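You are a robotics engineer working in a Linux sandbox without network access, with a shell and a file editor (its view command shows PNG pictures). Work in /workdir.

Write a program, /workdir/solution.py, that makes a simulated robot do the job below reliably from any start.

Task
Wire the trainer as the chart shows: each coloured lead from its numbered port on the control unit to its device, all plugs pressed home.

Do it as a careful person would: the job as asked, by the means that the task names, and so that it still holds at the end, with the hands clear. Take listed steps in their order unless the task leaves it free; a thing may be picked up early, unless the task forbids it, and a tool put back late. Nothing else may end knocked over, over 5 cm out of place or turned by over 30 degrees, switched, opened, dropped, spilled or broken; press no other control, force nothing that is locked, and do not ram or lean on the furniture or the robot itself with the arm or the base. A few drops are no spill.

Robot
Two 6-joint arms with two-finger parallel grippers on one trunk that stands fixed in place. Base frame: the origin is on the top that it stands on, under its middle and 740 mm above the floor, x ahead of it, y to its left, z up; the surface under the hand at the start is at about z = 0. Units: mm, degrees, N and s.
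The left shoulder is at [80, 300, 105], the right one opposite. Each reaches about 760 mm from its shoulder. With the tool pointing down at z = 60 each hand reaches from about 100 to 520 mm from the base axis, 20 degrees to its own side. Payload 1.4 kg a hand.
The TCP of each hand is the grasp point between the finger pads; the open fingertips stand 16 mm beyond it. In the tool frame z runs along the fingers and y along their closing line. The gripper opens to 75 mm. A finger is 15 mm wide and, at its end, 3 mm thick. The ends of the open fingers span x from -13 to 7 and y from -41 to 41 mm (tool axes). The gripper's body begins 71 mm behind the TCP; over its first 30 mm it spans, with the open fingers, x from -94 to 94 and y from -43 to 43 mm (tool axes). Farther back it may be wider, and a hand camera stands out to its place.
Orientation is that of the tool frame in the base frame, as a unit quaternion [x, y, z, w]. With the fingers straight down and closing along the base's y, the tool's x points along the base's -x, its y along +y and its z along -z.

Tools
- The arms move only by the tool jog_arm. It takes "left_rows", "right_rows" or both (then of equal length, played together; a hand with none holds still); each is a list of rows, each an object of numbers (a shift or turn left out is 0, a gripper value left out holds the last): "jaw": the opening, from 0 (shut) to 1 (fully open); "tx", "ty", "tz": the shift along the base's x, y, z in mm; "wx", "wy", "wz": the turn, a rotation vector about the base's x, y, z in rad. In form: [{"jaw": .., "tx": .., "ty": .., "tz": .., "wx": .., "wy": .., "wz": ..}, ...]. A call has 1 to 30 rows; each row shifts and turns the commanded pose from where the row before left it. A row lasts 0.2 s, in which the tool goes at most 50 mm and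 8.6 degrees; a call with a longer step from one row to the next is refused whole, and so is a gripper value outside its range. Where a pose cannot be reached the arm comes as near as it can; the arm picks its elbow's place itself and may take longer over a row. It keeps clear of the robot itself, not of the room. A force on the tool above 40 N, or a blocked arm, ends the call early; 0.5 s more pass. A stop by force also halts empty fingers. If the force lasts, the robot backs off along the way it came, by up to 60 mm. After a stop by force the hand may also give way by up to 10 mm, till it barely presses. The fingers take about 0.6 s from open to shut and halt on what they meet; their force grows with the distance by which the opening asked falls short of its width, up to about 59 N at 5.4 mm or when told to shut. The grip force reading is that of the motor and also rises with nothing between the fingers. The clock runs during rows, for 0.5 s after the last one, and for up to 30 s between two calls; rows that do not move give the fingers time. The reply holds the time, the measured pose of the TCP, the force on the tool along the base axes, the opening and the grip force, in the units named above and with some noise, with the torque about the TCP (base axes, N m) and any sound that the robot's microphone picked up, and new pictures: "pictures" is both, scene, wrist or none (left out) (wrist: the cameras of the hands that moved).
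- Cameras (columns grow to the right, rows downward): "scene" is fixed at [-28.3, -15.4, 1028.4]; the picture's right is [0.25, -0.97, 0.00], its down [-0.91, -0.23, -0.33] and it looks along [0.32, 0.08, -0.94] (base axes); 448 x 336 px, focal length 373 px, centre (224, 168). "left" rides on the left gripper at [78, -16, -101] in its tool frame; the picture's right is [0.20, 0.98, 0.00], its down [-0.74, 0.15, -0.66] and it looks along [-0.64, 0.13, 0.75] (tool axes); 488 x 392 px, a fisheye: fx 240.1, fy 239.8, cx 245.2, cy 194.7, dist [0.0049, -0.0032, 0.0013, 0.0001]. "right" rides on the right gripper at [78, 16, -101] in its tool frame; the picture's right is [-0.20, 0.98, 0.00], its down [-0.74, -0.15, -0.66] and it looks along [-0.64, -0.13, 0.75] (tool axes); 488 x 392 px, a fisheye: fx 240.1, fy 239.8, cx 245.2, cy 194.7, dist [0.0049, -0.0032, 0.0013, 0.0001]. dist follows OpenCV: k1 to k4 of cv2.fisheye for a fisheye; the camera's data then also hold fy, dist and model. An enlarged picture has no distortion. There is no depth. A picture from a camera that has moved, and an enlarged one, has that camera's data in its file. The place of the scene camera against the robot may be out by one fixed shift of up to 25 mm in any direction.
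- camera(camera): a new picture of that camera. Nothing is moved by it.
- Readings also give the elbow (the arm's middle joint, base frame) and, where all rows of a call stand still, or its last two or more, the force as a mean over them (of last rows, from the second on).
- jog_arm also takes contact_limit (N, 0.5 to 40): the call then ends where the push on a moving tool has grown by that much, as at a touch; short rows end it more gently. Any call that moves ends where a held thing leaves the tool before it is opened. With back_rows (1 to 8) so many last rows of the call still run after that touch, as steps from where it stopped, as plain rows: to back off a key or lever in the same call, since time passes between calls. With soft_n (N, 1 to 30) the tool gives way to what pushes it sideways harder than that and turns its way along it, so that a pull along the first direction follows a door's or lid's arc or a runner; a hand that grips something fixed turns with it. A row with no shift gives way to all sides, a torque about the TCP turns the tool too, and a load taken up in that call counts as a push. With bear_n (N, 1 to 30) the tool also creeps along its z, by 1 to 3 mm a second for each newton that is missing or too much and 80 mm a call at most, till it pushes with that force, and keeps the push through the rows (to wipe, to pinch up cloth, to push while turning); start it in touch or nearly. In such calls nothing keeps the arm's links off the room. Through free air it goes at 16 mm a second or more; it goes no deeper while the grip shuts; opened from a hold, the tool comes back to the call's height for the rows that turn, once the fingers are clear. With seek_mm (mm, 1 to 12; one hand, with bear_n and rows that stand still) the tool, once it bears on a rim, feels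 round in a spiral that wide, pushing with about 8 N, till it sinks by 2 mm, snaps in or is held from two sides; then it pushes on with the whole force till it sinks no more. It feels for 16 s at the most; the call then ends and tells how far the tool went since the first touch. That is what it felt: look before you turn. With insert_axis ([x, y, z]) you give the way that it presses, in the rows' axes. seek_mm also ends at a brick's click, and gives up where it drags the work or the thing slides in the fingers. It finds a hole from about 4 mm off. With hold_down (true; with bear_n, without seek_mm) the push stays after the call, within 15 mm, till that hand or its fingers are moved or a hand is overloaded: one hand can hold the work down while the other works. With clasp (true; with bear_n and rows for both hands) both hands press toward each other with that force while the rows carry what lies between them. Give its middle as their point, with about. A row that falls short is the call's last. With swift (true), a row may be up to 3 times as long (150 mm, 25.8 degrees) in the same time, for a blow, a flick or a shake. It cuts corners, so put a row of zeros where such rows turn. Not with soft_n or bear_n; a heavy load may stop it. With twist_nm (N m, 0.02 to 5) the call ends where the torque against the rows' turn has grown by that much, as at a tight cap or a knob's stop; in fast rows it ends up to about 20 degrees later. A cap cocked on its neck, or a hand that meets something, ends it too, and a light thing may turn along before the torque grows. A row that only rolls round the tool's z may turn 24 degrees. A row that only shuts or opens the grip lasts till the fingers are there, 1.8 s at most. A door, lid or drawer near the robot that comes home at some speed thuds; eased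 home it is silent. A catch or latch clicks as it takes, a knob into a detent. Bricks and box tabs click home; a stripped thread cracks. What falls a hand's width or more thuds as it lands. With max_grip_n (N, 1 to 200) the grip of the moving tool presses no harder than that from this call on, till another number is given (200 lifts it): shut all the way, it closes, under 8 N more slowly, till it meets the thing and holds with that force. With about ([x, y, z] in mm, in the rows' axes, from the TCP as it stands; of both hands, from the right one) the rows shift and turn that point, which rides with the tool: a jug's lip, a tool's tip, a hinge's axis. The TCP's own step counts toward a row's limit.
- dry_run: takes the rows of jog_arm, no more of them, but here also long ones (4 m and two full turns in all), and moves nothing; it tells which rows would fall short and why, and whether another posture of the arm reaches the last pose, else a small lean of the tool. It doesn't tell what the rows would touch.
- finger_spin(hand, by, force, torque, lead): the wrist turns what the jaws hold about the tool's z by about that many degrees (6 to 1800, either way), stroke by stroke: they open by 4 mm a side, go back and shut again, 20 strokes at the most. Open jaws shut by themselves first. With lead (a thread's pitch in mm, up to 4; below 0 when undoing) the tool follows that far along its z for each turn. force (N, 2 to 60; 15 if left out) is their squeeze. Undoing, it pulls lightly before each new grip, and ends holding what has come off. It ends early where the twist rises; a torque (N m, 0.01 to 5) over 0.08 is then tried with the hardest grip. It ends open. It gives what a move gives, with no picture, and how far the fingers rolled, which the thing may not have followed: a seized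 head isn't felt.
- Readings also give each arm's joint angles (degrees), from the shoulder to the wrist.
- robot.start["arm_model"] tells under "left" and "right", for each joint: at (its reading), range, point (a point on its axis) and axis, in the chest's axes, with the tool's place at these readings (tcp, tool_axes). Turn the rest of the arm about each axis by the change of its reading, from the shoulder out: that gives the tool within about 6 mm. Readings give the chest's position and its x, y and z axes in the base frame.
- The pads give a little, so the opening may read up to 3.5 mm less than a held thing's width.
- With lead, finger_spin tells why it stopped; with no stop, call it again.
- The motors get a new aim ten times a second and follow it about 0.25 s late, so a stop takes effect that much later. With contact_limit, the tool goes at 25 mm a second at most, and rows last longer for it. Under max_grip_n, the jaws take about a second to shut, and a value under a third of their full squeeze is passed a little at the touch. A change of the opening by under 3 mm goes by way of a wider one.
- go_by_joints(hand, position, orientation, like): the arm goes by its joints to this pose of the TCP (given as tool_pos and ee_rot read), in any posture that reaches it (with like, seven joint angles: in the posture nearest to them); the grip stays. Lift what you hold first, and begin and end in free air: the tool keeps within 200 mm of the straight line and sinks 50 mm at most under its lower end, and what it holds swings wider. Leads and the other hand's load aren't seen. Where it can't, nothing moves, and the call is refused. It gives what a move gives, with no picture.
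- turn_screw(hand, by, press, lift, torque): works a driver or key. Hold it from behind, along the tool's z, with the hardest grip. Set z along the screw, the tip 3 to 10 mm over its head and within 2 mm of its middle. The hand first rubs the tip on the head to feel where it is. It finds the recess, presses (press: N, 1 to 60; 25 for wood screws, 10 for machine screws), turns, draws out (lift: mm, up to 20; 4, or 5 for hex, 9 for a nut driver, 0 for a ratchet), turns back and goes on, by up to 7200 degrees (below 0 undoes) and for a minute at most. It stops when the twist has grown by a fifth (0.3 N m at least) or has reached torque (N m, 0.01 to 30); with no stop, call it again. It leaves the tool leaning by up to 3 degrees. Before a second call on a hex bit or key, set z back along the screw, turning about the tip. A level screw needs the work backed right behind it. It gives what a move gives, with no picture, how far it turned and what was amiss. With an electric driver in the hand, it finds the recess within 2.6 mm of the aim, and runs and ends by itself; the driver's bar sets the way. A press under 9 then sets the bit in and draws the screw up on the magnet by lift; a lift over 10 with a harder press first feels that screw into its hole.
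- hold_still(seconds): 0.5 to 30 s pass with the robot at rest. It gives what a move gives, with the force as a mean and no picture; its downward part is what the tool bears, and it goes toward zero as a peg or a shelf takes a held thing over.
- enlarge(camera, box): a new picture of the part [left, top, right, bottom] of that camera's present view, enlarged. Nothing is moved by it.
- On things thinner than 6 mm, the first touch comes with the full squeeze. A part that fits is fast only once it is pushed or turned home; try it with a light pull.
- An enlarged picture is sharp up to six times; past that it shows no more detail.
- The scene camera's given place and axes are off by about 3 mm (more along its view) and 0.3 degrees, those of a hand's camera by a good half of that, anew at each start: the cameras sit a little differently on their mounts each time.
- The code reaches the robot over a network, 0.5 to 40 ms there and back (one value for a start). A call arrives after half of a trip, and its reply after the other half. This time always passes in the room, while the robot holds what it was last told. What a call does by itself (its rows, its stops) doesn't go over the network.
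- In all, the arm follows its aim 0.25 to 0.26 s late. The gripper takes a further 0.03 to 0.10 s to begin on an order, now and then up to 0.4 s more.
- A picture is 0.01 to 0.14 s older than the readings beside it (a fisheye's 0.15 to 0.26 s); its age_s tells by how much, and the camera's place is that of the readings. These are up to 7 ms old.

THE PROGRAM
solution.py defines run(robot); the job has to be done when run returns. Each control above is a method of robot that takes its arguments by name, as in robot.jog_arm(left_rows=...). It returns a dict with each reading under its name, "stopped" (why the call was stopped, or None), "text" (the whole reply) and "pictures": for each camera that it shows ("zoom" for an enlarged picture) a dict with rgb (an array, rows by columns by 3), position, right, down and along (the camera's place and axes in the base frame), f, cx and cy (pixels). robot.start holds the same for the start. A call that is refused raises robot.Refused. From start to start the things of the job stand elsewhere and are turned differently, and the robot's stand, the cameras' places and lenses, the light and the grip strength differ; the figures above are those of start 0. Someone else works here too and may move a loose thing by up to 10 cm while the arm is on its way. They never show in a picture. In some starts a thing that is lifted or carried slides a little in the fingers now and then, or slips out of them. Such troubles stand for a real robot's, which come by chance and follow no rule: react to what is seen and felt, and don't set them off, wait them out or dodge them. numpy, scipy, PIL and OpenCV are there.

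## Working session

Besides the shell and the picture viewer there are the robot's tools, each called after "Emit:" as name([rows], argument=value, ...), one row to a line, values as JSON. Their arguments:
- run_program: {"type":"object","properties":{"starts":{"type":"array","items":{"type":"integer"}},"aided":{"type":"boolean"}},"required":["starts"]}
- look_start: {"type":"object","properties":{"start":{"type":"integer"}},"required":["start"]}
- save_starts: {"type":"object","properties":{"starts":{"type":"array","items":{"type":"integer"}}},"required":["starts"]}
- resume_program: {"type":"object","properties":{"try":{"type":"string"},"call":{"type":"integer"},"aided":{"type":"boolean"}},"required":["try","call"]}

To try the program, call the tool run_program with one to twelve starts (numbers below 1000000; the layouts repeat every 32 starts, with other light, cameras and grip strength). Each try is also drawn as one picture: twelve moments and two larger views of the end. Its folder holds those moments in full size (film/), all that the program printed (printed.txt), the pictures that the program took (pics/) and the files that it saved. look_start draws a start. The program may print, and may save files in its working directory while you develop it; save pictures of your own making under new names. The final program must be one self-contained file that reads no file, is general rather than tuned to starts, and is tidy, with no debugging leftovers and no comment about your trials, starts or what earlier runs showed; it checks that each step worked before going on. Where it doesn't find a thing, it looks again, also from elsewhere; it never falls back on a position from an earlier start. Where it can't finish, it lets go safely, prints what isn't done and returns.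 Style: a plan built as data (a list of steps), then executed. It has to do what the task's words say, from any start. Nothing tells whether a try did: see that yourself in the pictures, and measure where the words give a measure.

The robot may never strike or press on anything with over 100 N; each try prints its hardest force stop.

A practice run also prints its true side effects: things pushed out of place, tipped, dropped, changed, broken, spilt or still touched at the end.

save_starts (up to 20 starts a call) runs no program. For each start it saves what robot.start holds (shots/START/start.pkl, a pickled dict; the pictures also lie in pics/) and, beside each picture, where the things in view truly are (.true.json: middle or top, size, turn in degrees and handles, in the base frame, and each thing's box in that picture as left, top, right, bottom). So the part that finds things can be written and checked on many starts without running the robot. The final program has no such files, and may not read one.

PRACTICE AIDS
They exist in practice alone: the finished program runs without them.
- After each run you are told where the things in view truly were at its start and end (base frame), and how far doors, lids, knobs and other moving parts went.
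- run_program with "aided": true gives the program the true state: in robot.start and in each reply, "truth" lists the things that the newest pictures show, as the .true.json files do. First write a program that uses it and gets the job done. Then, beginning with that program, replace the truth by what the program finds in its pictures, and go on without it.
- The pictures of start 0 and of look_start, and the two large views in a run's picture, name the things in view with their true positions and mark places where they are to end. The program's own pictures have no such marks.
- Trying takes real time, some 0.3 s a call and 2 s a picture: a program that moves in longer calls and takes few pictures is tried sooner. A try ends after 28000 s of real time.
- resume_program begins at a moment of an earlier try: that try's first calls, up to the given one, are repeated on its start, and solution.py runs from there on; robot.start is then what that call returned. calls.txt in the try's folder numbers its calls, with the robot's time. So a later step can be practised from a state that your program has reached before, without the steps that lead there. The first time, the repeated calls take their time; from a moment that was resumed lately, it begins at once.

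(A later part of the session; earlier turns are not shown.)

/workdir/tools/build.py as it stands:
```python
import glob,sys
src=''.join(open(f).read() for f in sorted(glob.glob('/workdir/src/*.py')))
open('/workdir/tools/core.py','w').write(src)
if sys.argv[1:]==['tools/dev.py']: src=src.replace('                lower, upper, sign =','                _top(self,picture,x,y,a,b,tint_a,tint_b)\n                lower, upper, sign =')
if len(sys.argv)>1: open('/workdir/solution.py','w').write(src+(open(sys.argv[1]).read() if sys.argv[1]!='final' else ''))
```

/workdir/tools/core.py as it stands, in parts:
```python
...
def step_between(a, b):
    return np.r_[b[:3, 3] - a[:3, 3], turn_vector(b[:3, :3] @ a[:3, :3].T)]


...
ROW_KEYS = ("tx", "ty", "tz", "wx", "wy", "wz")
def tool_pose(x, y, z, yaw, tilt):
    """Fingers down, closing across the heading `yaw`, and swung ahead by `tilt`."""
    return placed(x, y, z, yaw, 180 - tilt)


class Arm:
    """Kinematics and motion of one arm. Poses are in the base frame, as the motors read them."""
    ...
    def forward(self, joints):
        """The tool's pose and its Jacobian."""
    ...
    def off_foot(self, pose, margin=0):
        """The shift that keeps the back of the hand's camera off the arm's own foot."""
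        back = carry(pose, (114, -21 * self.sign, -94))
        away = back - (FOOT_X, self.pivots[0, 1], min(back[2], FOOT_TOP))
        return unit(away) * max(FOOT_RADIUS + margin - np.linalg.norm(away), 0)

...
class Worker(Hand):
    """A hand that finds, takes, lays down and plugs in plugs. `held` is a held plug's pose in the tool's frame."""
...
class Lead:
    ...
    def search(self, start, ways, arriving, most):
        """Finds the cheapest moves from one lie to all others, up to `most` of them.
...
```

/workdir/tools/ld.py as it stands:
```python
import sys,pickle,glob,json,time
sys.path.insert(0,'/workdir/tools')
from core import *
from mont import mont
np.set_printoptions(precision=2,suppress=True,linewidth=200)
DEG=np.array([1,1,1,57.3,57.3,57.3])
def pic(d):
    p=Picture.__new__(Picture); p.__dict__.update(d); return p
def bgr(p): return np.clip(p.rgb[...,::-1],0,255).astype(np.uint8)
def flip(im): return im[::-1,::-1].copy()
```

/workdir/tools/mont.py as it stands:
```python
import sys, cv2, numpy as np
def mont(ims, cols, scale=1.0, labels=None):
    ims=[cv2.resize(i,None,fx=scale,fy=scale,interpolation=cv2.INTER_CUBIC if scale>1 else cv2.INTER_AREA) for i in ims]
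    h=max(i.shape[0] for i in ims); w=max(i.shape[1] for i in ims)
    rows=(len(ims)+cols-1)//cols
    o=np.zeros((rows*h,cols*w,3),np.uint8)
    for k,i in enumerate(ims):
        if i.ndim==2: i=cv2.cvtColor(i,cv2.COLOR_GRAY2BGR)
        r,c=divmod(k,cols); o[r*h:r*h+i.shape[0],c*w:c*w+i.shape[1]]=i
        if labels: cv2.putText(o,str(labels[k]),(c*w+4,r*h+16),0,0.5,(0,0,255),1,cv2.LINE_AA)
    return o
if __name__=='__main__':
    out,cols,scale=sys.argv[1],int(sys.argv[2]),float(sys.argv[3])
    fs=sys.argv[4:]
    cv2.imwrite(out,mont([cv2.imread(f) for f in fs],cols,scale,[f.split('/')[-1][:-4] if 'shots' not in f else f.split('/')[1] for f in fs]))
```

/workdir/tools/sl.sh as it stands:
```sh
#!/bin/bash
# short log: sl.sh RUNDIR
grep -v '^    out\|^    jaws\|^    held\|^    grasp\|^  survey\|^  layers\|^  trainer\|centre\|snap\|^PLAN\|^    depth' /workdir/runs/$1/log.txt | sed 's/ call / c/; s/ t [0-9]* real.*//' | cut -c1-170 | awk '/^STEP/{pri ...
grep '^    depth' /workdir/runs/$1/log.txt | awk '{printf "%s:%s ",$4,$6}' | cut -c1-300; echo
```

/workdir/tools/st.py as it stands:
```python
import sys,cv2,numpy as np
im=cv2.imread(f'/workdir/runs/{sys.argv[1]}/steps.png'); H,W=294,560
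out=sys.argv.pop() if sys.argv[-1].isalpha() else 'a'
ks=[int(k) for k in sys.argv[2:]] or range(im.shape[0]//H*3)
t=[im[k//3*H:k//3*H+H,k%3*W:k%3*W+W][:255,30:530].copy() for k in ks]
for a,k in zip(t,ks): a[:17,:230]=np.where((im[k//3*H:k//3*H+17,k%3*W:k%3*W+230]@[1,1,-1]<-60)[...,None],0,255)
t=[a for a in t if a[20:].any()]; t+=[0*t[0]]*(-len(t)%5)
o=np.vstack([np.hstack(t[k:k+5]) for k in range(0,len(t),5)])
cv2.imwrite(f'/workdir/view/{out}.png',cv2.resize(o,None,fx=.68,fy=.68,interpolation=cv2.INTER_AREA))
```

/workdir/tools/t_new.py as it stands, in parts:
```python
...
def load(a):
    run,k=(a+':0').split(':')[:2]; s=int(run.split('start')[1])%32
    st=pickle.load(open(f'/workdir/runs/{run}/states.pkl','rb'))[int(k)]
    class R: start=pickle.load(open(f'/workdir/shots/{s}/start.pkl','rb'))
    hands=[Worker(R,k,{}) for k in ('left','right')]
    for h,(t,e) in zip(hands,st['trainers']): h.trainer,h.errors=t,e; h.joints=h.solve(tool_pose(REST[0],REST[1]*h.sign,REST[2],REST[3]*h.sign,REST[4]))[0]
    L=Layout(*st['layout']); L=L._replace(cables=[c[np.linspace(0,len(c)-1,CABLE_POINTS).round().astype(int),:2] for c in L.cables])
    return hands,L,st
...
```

Emit:
run_program(starts=[4,12,18,30])

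```text
start 4: the program ran to its end; ended at 1847 s after 1698 calls; force stops 0; side effects: none; picture: runs/039_start4/film.png
truly, at the start (base frame, mm): red patch lead middle [287.0, 88.0, 3.0]; red plug middle [401.0, 139.0, 8.0], turned -84.0 degrees; red plug middle [409.0, 59.0, 8.0], turned -84.0 degrees; yellow patch lead middle [265.0, -207.0, 4.0]; yellow plug middle [382.0, -248.0, 8.0], turned -128.0 degrees; yellow plug middle [333.0, -311.0, 8.0], turned -128.0 degrees; blue patch lead middle [182.0, 138.0, 4.0]; blue plug middle [302.0, 170.0, 8.0], turned -93.0 degrees; blue plug middle [299.0, 92.0, 8.0], turned -96.0 degrees; green patch lead middle [216.0, -133.0, 4.0]; green plug middle [304.0, -45.0, 8.0], turned -64.0 degrees; green plug middle [339.0, -116.0, 8.0], turned -64.0 degrees; yellow block middle [405.0, -515.0, 13.0], turned -69.0 degrees; red block middle [305.0, -525.0, 13.0], turned -99.0 degrees; wiring chart middle [632.0, -5.0, 188.0], turned -90.0 degrees; upper arm link middle [392.0, -677.0, 162.0], turned to 0.0 degrees (shut 0.0, open 90.0)
truly, at the end (base frame, mm): red patch lead middle [329.0, -56.0, 15.0]; red plug middle [430.0, 64.0, 34.0], turned -90.0 degrees; red plug middle [430.0, -180.0, 34.0], turned -90.0 degrees; yellow patch lead middle [234.0, -162.0, 4.0]; yellow plug middle [347.0, -223.0, 8.0], turned -134.0 degrees; yellow plug middle [283.0, -273.0, 8.0], turned -136.0 degrees; blue patch lead middle [122.0, 235.0, 5.0]; blue plug middle [261.0, 274.0, 8.0], turned -88.0 degrees; blue plug middle [215.0, 177.0, 8.0], turned -91.0 degrees; green patch lead middle [204.0, -79.0, 21.0]; green plug middle [266.0, 54.0, 8.0], turned 116.0 degrees; green plug middle [256.0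, -231.0, 12.0], turned -133.0 degrees; red block middle [305.0, -525.0, 13.0], turned -99.0 degrees; forearm link middle [393.0, -678.0, 267.0], turned to -0.0 degrees (shut 0.0, open 90.0); yellow block middle [405.0, -515.0, 13.0], turned -69.0 degrees; upper arm link middle [392.0, -677.0, 162.0], turned to 0.0 degrees (shut 0.0, open 90.0)
truly, parts that move: upper arm link turns from 0 (shut) to 90 (open) degrees: 0 at the start, 0 to 0 on the way, 0 at the end; arm turret turns from -30 (shut) to 90 (open) degrees: -0 at the start, -0 to -0 on the way, -0 at the end; forearm link turns from 0 (shut) to 90 (open) degrees: -0 at the start, -0 to -0 on the way, -0 at the end; suction wrist turns from 0 (shut) to 120 (open) degrees: 0 at the start, 0 to 0 on the way, 0 at the end
Trying anew: the left arm was stopped: out of reach.
Trying anew: the left arm was stopped: out of reach.
Trying anew: the left arm was stopped: out of reach.
Stopped: dev limit
Not done: yellow lead in socket BEAM, yellow lead in socket 2, blue lead in socket 3, blue lead in socket VALVE, green lead in socket COLOUR, green lead in socket 4
steps 38 pics 860

start 12: the program ran to its end; ended at 1129 s after 1041 calls; force stops 0; side effects: none; picture: runs/039_start12/film.png
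truly, at the start (base frame, mm): red patch lead middle [193.0, 0.0, 3.0]; red plug middle [295.0, 70.0, 8.0], turned -74.0 degrees; red plug middle [317.0, -7.0, 8.0], turned -74.0 degrees; yellow patch lead middle [192.0, -211.0, 4.0]; yellow plug middle [317.0, -190.0, 8.0], turned -98.0 degrees; yellow plug middle [300.0, -268.0, 8.0], turned -100.0 degrees; blue patch lead middle [190.0, 273.0, 3.0]; blue plug middle [312.0, 301.0, 8.0], turned -96.0 degrees; blue plug middle [304.0, 222.0, 8.0], turned -96.0 degrees; green patch lead middle [246.0, -161.0, 3.0]; green plug middle [330.0, -70.0, 8.0], turned -61.0 degrees; green plug middle [370.0, -139.0, 8.0], turned -63.0 degrees; yellow block middle [405.0, -515.0, 13.0], turned -69.0 degrees; red block middle [305.0, -525.0, 13.0], turned -99.0 degrees; wiring chart middle [637.0, -40.0, 188.0], turned -90.0 degrees; upper arm link middle [392.0, -677.0, 162.0], turned to 0.0 degrees (shut 0.0, open 90.0)
truly, at the end (base frame, mm): red patch lead middle [328.0, -56.0, 16.0]; red plug middle [430.0, 64.0, 34.0], turned -90.0 degrees; red plug middle [430.0, -180.0, 34.0], turned -90.0 degrees; yellow patch lead middle [332.0, 145.0, 14.0]; yellow plug middle [430.0, 275.0, 34.0], turned -90.0 degrees; yellow plug middle [430.0, 18.0, 34.0], turned -90.0 degrees; blue patch lead middle [331.0, -155.0, 15.0]; blue plug middle [430.0, -28.0, 34.0], turned -90.0 degrees; blue plug middle [430.0, -285.0, 33.0], turned -90.0 degrees; green patch lead middle [329.0, 46.0, 15.0]; green plug middle [430.0, 170.0, 34.0], turned -90.0 degrees; green plug middle [430.0, -74.0, 34.0], turned -90.0 degrees; red block middle [305.0, -525.0, 13.0], turned -99.0 degrees; forearm link middle [393.0, -678.0, 267.0], turned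 to -0.0 degrees (shut 0.0, open 90.0); yellow block middle [405.0, -515.0, 13.0], turned -69.0 degrees; upper arm link middle [392.0, -677.0, 162.0], turned to 0.0 degrees (shut 0.0, open 90.0)
truly, parts that move: upper arm link turns from 0 (shut) to 90 (open) degrees: 0 at the start, 0 to 0 on the way, 0 at the end; arm turret turns from -30 (shut) to 90 (open) degrees: -0 at the start, -0 to -0 on the way, -0 at the end; forearm link turns from 0 (shut) to 90 (open) degrees: -0 at the start, -0 to -0 on the way, -0 at the end; suction wrist turns from 0 (shut) to 120 (open) degrees: 0 at the start, 0 to 0 on the way, 0 at the end
Trying anew: the left arm was stopped: out of reach.
All leads are wired as the chart shows.
steps 20 pics 546

start 18: the program ran to its end; ended at 987 s after 903 calls; force stops 0; side effects: none; picture: runs/039_start18/film.png
truly, at the start (base frame, mm): red patch lead middle [275.0, -14.0, 3.0]; red plug middle [386.0, 42.0, 8.0], turned -82.0 degrees; red plug middle [398.0, -37.0, 8.0], turned -82.0 degrees; yellow patch lead middle [261.0, -139.0, 3.0]; yellow plug middle [384.0, -120.0, 8.0], turned -101.0 degrees; yellow plug middle [370.0, -199.0, 8.0], turned -100.0 degrees; blue patch lead middle [191.0, 237.0, 3.0]; blue plug middle [309.0, 276.0, 8.0], turned -90.0 degrees; blue plug middle [309.0, 196.0, 8.0], turned -90.0 degrees; green patch lead middle [253.0, -48.0, 4.0]; green plug middle [367.0, -2.0, 8.0], turned -81.0 degrees; green plug middle [375.0, -79.0, 8.0], turned -94.0 degrees; yellow block middle [455.0, -465.0, 13.0], turned -69.0 degrees; red block middle [355.0, -475.0, 13.0], turned -99.0 degrees; upper arm link middle [442.0, -627.0, 162.0], turned to 0.0 degrees (shut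 0.0, open 90.0); arm turret middle [442.0, -627.0, 61.0], turned to -0.0 degrees (shut -30.0, open 90.0)
truly, at the end (base frame, mm): red patch lead middle [379.0, -9.0, 14.0]; red plug middle [480.0, 114.0, 34.0], turned -90.0 degrees; red plug middle [480.0, -130.0, 34.0], turned -90.0 degrees; yellow patch lead middle [382.0, 195.0, 15.0]; yellow plug middle [480.0, 325.0, 34.0], turned -90.0 degrees; yellow plug middle [480.0, 68.0, 34.0], turned -90.0 degrees; blue patch lead middle [381.0, -105.0, 16.0]; blue plug middle [480.0, 22.0, 34.0], turned -90.0 degrees; blue plug middle [480.0, -235.0, 34.0], turned -89.0 degrees; green patch lead middle [379.0, 96.0, 15.0]; green plug middle [480.0, 220.0, 34.0], turned -90.0 degrees; green plug middle [480.0, -24.0, 34.0], turned -90.0 degrees; red block middle [355.0, -475.0, 13.0], turned -99.0 degrees; upper arm link middle [442.0, -627.0, 162.0], turned to 0.0 degrees (shut 0.0, open 90.0); yellow block middle [455.0, -465.0, 13.0], turned -69.0 degrees; arm turret middle [442.0, -627.0, 61.0], turned to -0.0 degrees (shut -30.0, open 90.0)
truly, parts that move: upper arm link turns from 0 (shut) to 90 (open) degrees: 0 at the start, 0 to 0 on the way, 0 at the end; arm turret turns from -30 (shut) to 90 (open) degrees: -0 at the start, -0 to -0 on the way, -0 at the end; forearm link turns from 0 (shut) to 90 (open) degrees: -0 at the start, -0 to -0 on the way, -0 at the end; suction wrist turns from 0 (shut) to 120 (open) degrees: 0 at the start, 0 to 0 on the way, 0 at the end
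All leads are wired as the chart shows.
steps 17 pics 481

start 30: the program ran to its end; ended at 1080 s after 1009 calls; force stops 0; side effects: none; picture: runs/039_start30/film.png
truly, at the start (base frame, mm): red patch lead middle [202.0, 103.0, 3.0]; red plug middle [325.0, 84.0, 8.0], turned -117.0 degrees; red plug middle [288.0, 11.0, 8.0], turned -113.0 degrees; yellow patch lead middle [201.0, -283.0, 3.0]; yellow plug middle [309.0, -221.0, 8.0], turned -79.0 degrees; yellow plug middle [324.0, -299.0, 8.0], turned -79.0 degrees; blue patch lead middle [253.0, 239.0, 3.0]; blue plug middle [378.0, 235.0, 8.0], turned -110.0 degrees; blue plug middle [350.0, 160.0, 8.0], turned -110.0 degrees; green patch lead middle [245.0, 8.0, 4.0]; green plug middle [366.0, -12.0, 8.0], turned -120.0 degrees; green plug middle [331.0, -84.0, 8.0], turned -119.0 degrees; yellow block middle [405.0, -515.0, 13.0], turned -69.0 degrees; red block middle [305.0, -525.0, 13.0], turned -99.0 degrees; wiring chart middle [629.0, -15.0, 188.0], turned -90.0 degrees; upper arm link middle [392.0, -677.0, 162.0], turned to 0.0 degrees (shut 0.0, open 90.0)
truly, at the end (base frame, mm): red patch lead middle [329.0, -57.0, 14.0]; red plug middle [430.0, 64.0, 34.0], turned -90.0 degrees; red plug middle [430.0, -180.0, 34.0], turned -90.0 degrees; yellow patch lead middle [332.0, 145.0, 15.0]; yellow plug middle [430.0, 275.0, 34.0], turned -90.0 degrees; yellow plug middle [430.0, 18.0, 34.0], turned -90.0 degrees; blue patch lead middle [331.0, -155.0, 16.0]; blue plug middle [430.0, -28.0, 34.0], turned -90.0 degrees; blue plug middle [430.0, -285.0, 34.0], turned -90.0 degrees; green patch lead middle [333.0, 57.0, 25.0]; green plug middle [430.0, 170.0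, 34.0], turned -169.0 degrees; green plug middle [430.0, -74.0, 34.0], turned 90.0 degrees; red block middle [305.0, -525.0, 13.0], turned -99.0 degrees; yellow block middle [405.0, -515.0, 13.0], turned -69.0 degrees; forearm link middle [393.0, -678.0, 267.0], turned to -0.0 degrees (shut 0.0, open 90.0); upper arm link middle [392.0, -677.0, 162.0], turned to 0.0 degrees (shut 0.0, open 90.0)
truly, parts that move: upper arm link turns from 0 (shut) to 90 (open) degrees: 0 at the start, 0 to 0 on the way, 0 at the end; arm turret turns from -30 (shut) to 90 (open) degrees: -0 at the start, -0 to -0 on the way, -0 at the end; forearm link turns from 0 (shut) to 90 (open) degrees: -0 at the start, -0 to -0 on the way, -0 at the end
All leads are wired as the chart shows.
steps 19 pics 531
```

```bash
cd /workdir && for s in 4 12 30; do bash tools/sl.sh 039_start$s | grep -v cost | tr '\n' ' ' | sed 's/ c[0-9]* p[0-9]*//g' | cut -c1-1700; echo; echo; done; python3 tools/st.py 039_start4 $(seq 0 24)
```

```text
 | 1 R:gr(-155,-220,0)  | 2 L:bl(-205,220,0)    SHORT 109 hed as far as the arm can: row 2 (row 2: the arm would meet the robot's body; short by 8.0 mm and 0.0 degrees) [216.1, 215.1, 33.4] [225.9, -420.7, 246.9]   TROUBLE 116 the left arm was stopped: out of reach  | 3 L:bl(-205,220,0)    SHORT 156 hed as far as the arm can: row 2 (row 2: the arm would meet the robot's body; short by 8.0 mm and 0.0 degrees) [217.8, 215.8, 36.0] [226.8, -418.2, 247.4]   TROUBLE 163 the left arm was stopped: out of reach  | 4 R:gl(-230,0,0)  | 5 L:gl(-230,0,0)  | 6 L:gl(-155,0,0)  | 7 L:bl(-130,300,0)(-42, 0, pc321 | 8 L:br(-205,220,0)    SHORT 385 hed as far as the arm can: row 2 (row 2: the arm would meet the robot's body; short by 8.0 mm and 0.0 degrees) [215.5, 215.9, 35.5]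 [226.5, -419.2, 245.3]   TROUBLE 392 the left arm was stopped: out of reach  | 9 L:br(-230,180,0)  | 10 L:gl(-205,20,0)  | 11 L:rr(-105,-20,0) | 12 L:r1 | 13 R:rMO  | 14 L:gl(-180,40,0)  | 15 L:gl(-180,40,0)  | 16 L:gl(-180,40,0)  | 17 L:gl(-180,40,0)  | 18 L:gl(-180,40,0)  | 19 L:gl(-180,40,0)  | 20 L:gl(-180,40,0)  | 21 L:gl(-180,40,0)  | 22 L:gl(-180,40,0)  | 23 L:gl(-180,40,0)  | 24 L:gl(-180,40,0)  | 25 L:gl(-180,40,0)  | 26 L:gl(-180,40,0)  | 27 L:gl(-180,40,0)  | 28 L:gl(-180,40,0)  | 29 L:gl(-180,40,0)  | 30 L:gl(-180,40,0)  | 31 L:gl(-180,60,0)  | 32 L:gl(-180,60,0)  | 33 L:gl(-180,60,0)  | 34 L:gl(-180,60,0)  | 35 L:gl(-180,60,0)  | 36 L:gl(-180,60,0)  | 37 L:gl(-180,60,0)  | 38 L:gl(-180,60,0) END calls 1698 t 1845.6 pics 860 real 2260  


 | 1 L:br(-230,100,0)  | 2 R:rr(-180,-40,0) | 3 L:rl(-230,40,0)    SHORT 153 ed as far as the arm can: row 2 (row 2: the arm would meet the robot's body; short by 12.0 mm and 0.0 degrees) [164.5, 28.2, 72.6] [227.0, -418.6, 244.1]   TROUBLE 160 the left arm was stopped: out of reach  | 4 R:rl(-230,40,0)  | 5 R:yl(-130,0,0)     BESIDE 227  | 6 R:yr(-130,-120,0) | 7 L:yl(-105,100,0) | 8 R:y2 | 9 L:yBE  | 10 R:gl(-155,20,0) | 11 R:g4 | 12 L:gCO  | 13 L:br(-130,20,0) | 14 L:bl(-80,100,0) | 15 R:br(-130,-100,0) | 16 L:b3 | 17 R:bVA  | 18 L:r1  | 19 L:rr(-80,-120,0) | 20 R:rMO END calls 1041 t 1128.3 pics 546 real 1347 BEAM:10.2 COLOUR:10.2 1:10.4 2:9.8 3:10.0 4:10.3 MOTOR:10.1 VALVE:9.9   


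 | 1 R:gr(-155,-160,0)  | 2 R:gl(-230,-40,0)  | 3 L:r1  | 4 L:rr(-105,-20,0) | 5 R:rMO  | 6 L:br(-230,80,0) | 7 L:bl(-130,300,0)  | 8 R:yl(-80,-20,0) | 9 R:yr(-80,-100,0) | 10 L:yl(-130,120,0) | 11 R:y2 | 12 L:yBE  | 13 R:gl(-155,60,0)  | 14 L:bl(-80,160,0) | 15 L:br(-80,-100,0) | 16 L:b3 | 17 R:bVA  | 18 L:g4 | 19 L:gCO END calls 1009 t 1079.4 pics 531 real 1339 BEAM:10.4 COLOUR:10.4 1:10.5 2:10.1 3:10.2 4:10.7 MOTOR:10.3 VALVE:10.4   
```

View /workdir/view/a.png

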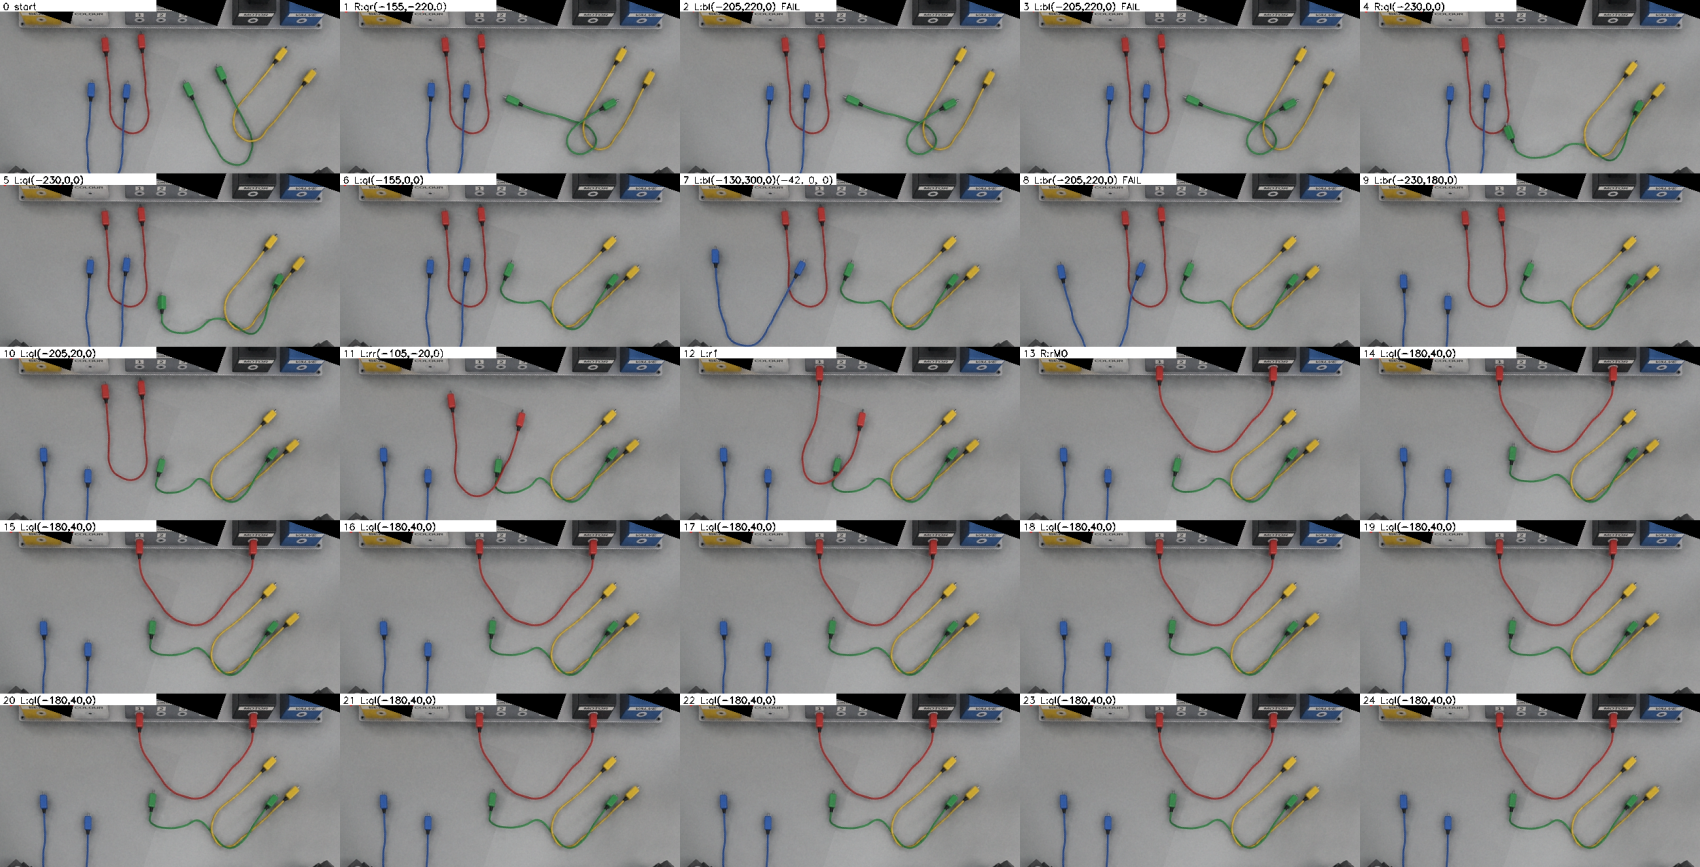

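```bash
cd /workdir && grep layers runs/039_start4/log.txt | head -16 | cut -c10- | tr '\n' '|'; python3 - <<'E'
import cv2,numpy as np
H,W=294,560; t=[]
for r,ks in (('039_start12',(1,2,4,5,9,12,13,17)),('039_start30',(1,2,5,7,12,13,17,18)),('039_start18',(1,2,3,4,6,9,12,14))):
    im=cv2.imread(f'runs/{r}/steps.png'); t+=[im[k//3*H:k//3*H+H,k%3*W:k%3*W+W][:,30:530] for k in ks]
cv2.imwrite('view/a.png',cv2.resize(np.vstack([np.hstack(t[k:k+6]) for k in range(0,24,6)]),None,fx=.6,fy=.6,interpolation=cv2.INTER_AREA))
E
cat > tools/x_dry.py <<'E'

import pickle,re
def run(robot):
    h=Arm(robot,'left'); out=[]
    now=h.forward(h.aim)[0]
    for z in (15,45,90,165):
        for yaw in (-40,0,40):
            for y in range(-120,481,30):
                a=tool_pose(300,y,z,yaw,35)
                rows=[dict(zip(ROW_KEYS,step_between(now,a).tolist()))]+[{'tx':-6.0}]*27
                r=robot.dry_run(left_rows=rows); out.append((y,z,yaw,r['text']))
    pickle.dump(out,open('dry.pkl','wb')); print(out[30][3][:600])
E
python3 tools/build.py tools/x_dry.py
```

```text
r<b:-1 y<g:1 g<y:1|r<b:-1 y<g:0 g<y:1|r<b:-1 y<g:0 g<y:1|r<b:-1 y<g:0 g<y:1|r<b:-1 y<g:0 g<y:1|r<b:-1 y<g:0 g<y:1|r<b:-1 y<g:0 g<y:1|r<b:-1 y<g:0 g<y:1|r<b:-1 y<g:0 g<y:1|y<g:0 g<y:1|y<g:0 g<y:1|y<g:0 g<r:-1 g<y:1|y<g:0 g<r:-1 g<y:1|y<g:0 g<y:1|y<g:0 g<y:1|y<g:0 g<y:1|
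```

View /workdir/view/a.png

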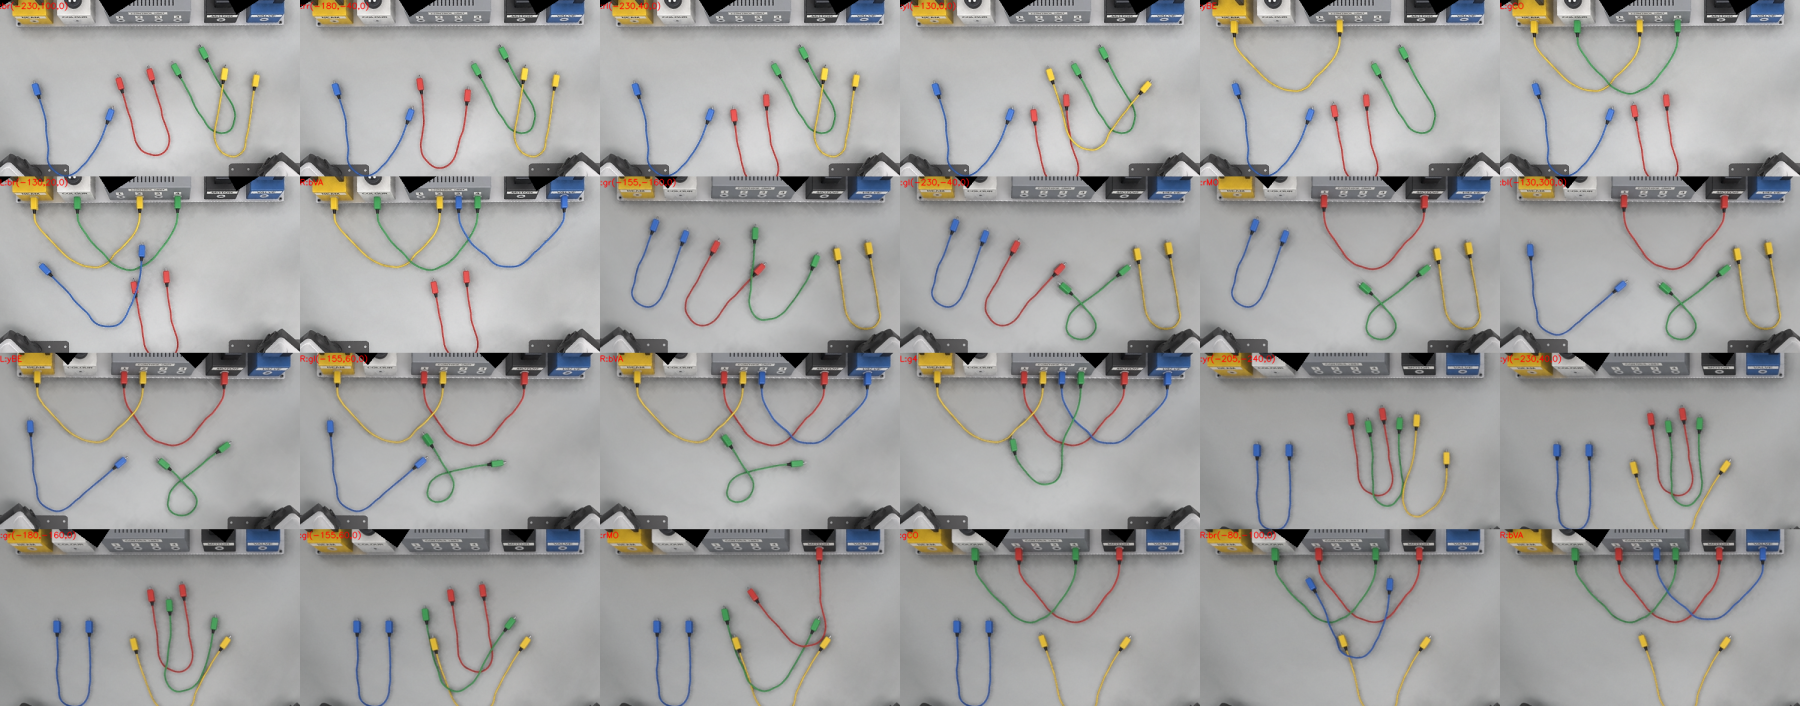

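Emit:
run_program(starts=[4], aided=true)

```text
start 4: the program ran to its end; ended at 5 s after 252 calls; force stops 0; side effects: none; picture: runs/040_start4/film.png
truly, at the start (base frame, mm): red patch lead middle [287.0, 88.0, 3.0]; red plug middle [401.0, 139.0, 8.0], turned -84.0 degrees; red plug middle [409.0, 59.0, 8.0], turned -84.0 degrees; yellow patch lead middle [265.0, -207.0, 4.0]; yellow plug middle [382.0, -248.0, 8.0], turned -128.0 degrees; yellow plug middle [333.0, -311.0, 8.0], turned -128.0 degrees; blue patch lead middle [182.0, 138.0, 4.0]; blue plug middle [302.0, 170.0, 8.0], turned -93.0 degrees; blue plug middle [299.0, 92.0, 8.0], turned -96.0 degrees; green patch lead middle [216.0, -133.0, 4.0]; green plug middle [304.0, -45.0, 8.0], turned -64.0 degrees; green plug middle [339.0, -116.0, 8.0], turned -64.0 degrees; yellow block middle [405.0, -515.0, 13.0], turned -69.0 degrees; red block middle [305.0, -525.0, 13.0], turned -99.0 degrees; wiring chart middle [632.0, -5.0, 188.0], turned -90.0 degrees; upper arm link middle [392.0, -677.0, 162.0], turned to 0.0 degrees (shut 0.0, open 90.0)
truly, at the end (base frame, mm): red patch lead middle [287.0, 88.0, 3.0]; red plug middle [401.0, 139.0, 8.0], turned -84.0 degrees; red plug middle [409.0, 59.0, 8.0], turned -84.0 degrees; yellow patch lead middle [265.0, -207.0, 4.0]; yellow plug middle [382.0, -248.0, 8.0], turned -128.0 degrees; yellow plug middle [333.0, -311.0, 8.0], turned -128.0 degrees; blue patch lead middle [182.0, 138.0, 4.0]; blue plug middle [302.0, 170.0, 8.0], turned -93.0 degrees; blue plug middle [299.0, 92.0, 8.0], turned -96.0 degrees; green patch lead middle [216.0, -133.0, 4.0]; green plug middle [304.0, -45.0, 8.0], turned -64.0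 degrees; green plug middle [339.0, -116.0, 8.0], turned -64.0 degrees; yellow block middle [405.0, -515.0, 13.0], turned -69.0 degrees; red block middle [305.0, -525.0, 13.0], turned -99.0 degrees; wiring chart middle [632.0, -5.0, 188.0], turned -90.0 degrees; upper arm link middle [392.0, -677.0, 162.0], turned to 0.0 degrees (shut 0.0, open 90.0)
truly, parts that move: upper arm link turns from 0 (shut) to 90 (open) degrees: 0 at the start, 0 to 0 on the way, 0 at the end
every row is in reach
```

```bash
cd /workdir && cat > tools/t_dry.py <<'E'
from ld import *
import re
D=pickle.load(open('/workdir/runs/040_start4/dry.pkl','rb'))
class R: start=pickle.load(open('/workdir/shots/4/start.pkl','rb'))
h=Worker(R,'left',{})
print(next(t for *_,t in D if 'body' in t)[:300])
T={}
for y,z,yaw,t in D:
    m=re.search(r'row (\d+): ([^;]*);',t)
    T[y,z,yaw]=(300-6*(int(m.group(1))-1),m.group(2)) if m else (0,'')
print(collections.Counter(v[1] for v in T.values()))
def model(y,z,yaw):
    for x in range(300,137,-6):
        if h.off_foot(tool_pose(x,y,z,yaw,35)).any(): return x
    return 0
if __name__=='__main__':
  print('       ',' '.join(f'{y:4d}' for y in range(-120,481,30)))
  for z in (15,45,90,165):
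    for yaw in (-40,0,40):
        print(f'{z:3d} {yaw:3d}',' '.join(f"{T[y,z,yaw][0] or '':>3}{'b' if 'body' in T[y,z,yaw][1] else ' ' if not T[y,z,yaw][1] else '?'}" for y in range(-120,481,30)))
        if yaw==0: print('  model',' '.join(f"{model(y,z,yaw) or '':>3} " for y in range(-120,481,30)))
E
cd tools; python3 t_dry.py
```

```text
left hand would fall short: row 25, 26, 27, 28 (row 25: the arm would meet the robot's body; short by 6.0 mm and 0.0 degrees; no clear posture reaches the last pose from here; it does with the tool turned by [0.0, 14.0, -6.0] degrees about the base axes)
Counter({"the arm would meet the robot's body": 92, '': 89, 'joint 4 at its end (1 is at the shoulder)': 35, 'joint 6 at its end (1 is at the shoulder)': 32, 'joint 4, 6 at its end (1 is at the shoulder)': 4})
        -120  -90  -60  -30    0   30   60   90  120  150  180  210  240  270  300  330  360  390  420  450  480
 15 -40 156b 168b 168b 156b                     210b 228b 228b 234b 234b 216b 228b 216b 168b 168b 156b 156? 162?
 15   0                174b 192b 192b 174b                138b 234b 246b 240b 252b 252b 240b 240b 234b          
  model                                                             246  270  282  282  276  258  216           
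 15  40 300? 222? 210? 204? 198? 186? 180? 174? 162? 156? 156b 168b 168b 180b 192b 204b 198b 210b 210b 198b 204b
 45 -40      150b 156b                               198b 228b 246b 246b 228b 180b 192b 180b 150b 144? 156? 162?
 45   0                     174b 174b 156b                     156b 162b 258b 264b 264b 258b 150b               
  model                                                             246  270  282  282  276  258  216           
 45  40 300? 294? 210? 204? 198? 186? 180? 174? 162? 156? 144? 150b 180b 192b 186b 180b 210b 228b 228b 204b 162b
 90 -40                                                   228b 240b 246b 222b 174b 174b 168b 138? 144? 156? 162?
 90   0                     150b 150b                               144b 246b 264b 264b 252b                    
  model                                                             234  258  270  276  264  246  198           
 90  40 300? 300? 300? 216? 198? 186? 180? 174? 162? 156? 144? 138? 168b 174b 168b 144b 198b 216b 222b 204b     
165 -40                                                                       168? 186? 198? 204? 216? 228? 240?
165   0 180?                                                   138? 138? 138?      138? 144? 138?               
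  model                                                                                                         
165  40 300? 300? 300? 300? 300? 300? 300? 258? 240? 228? 216? 204? 198? 186? 168?                              
```

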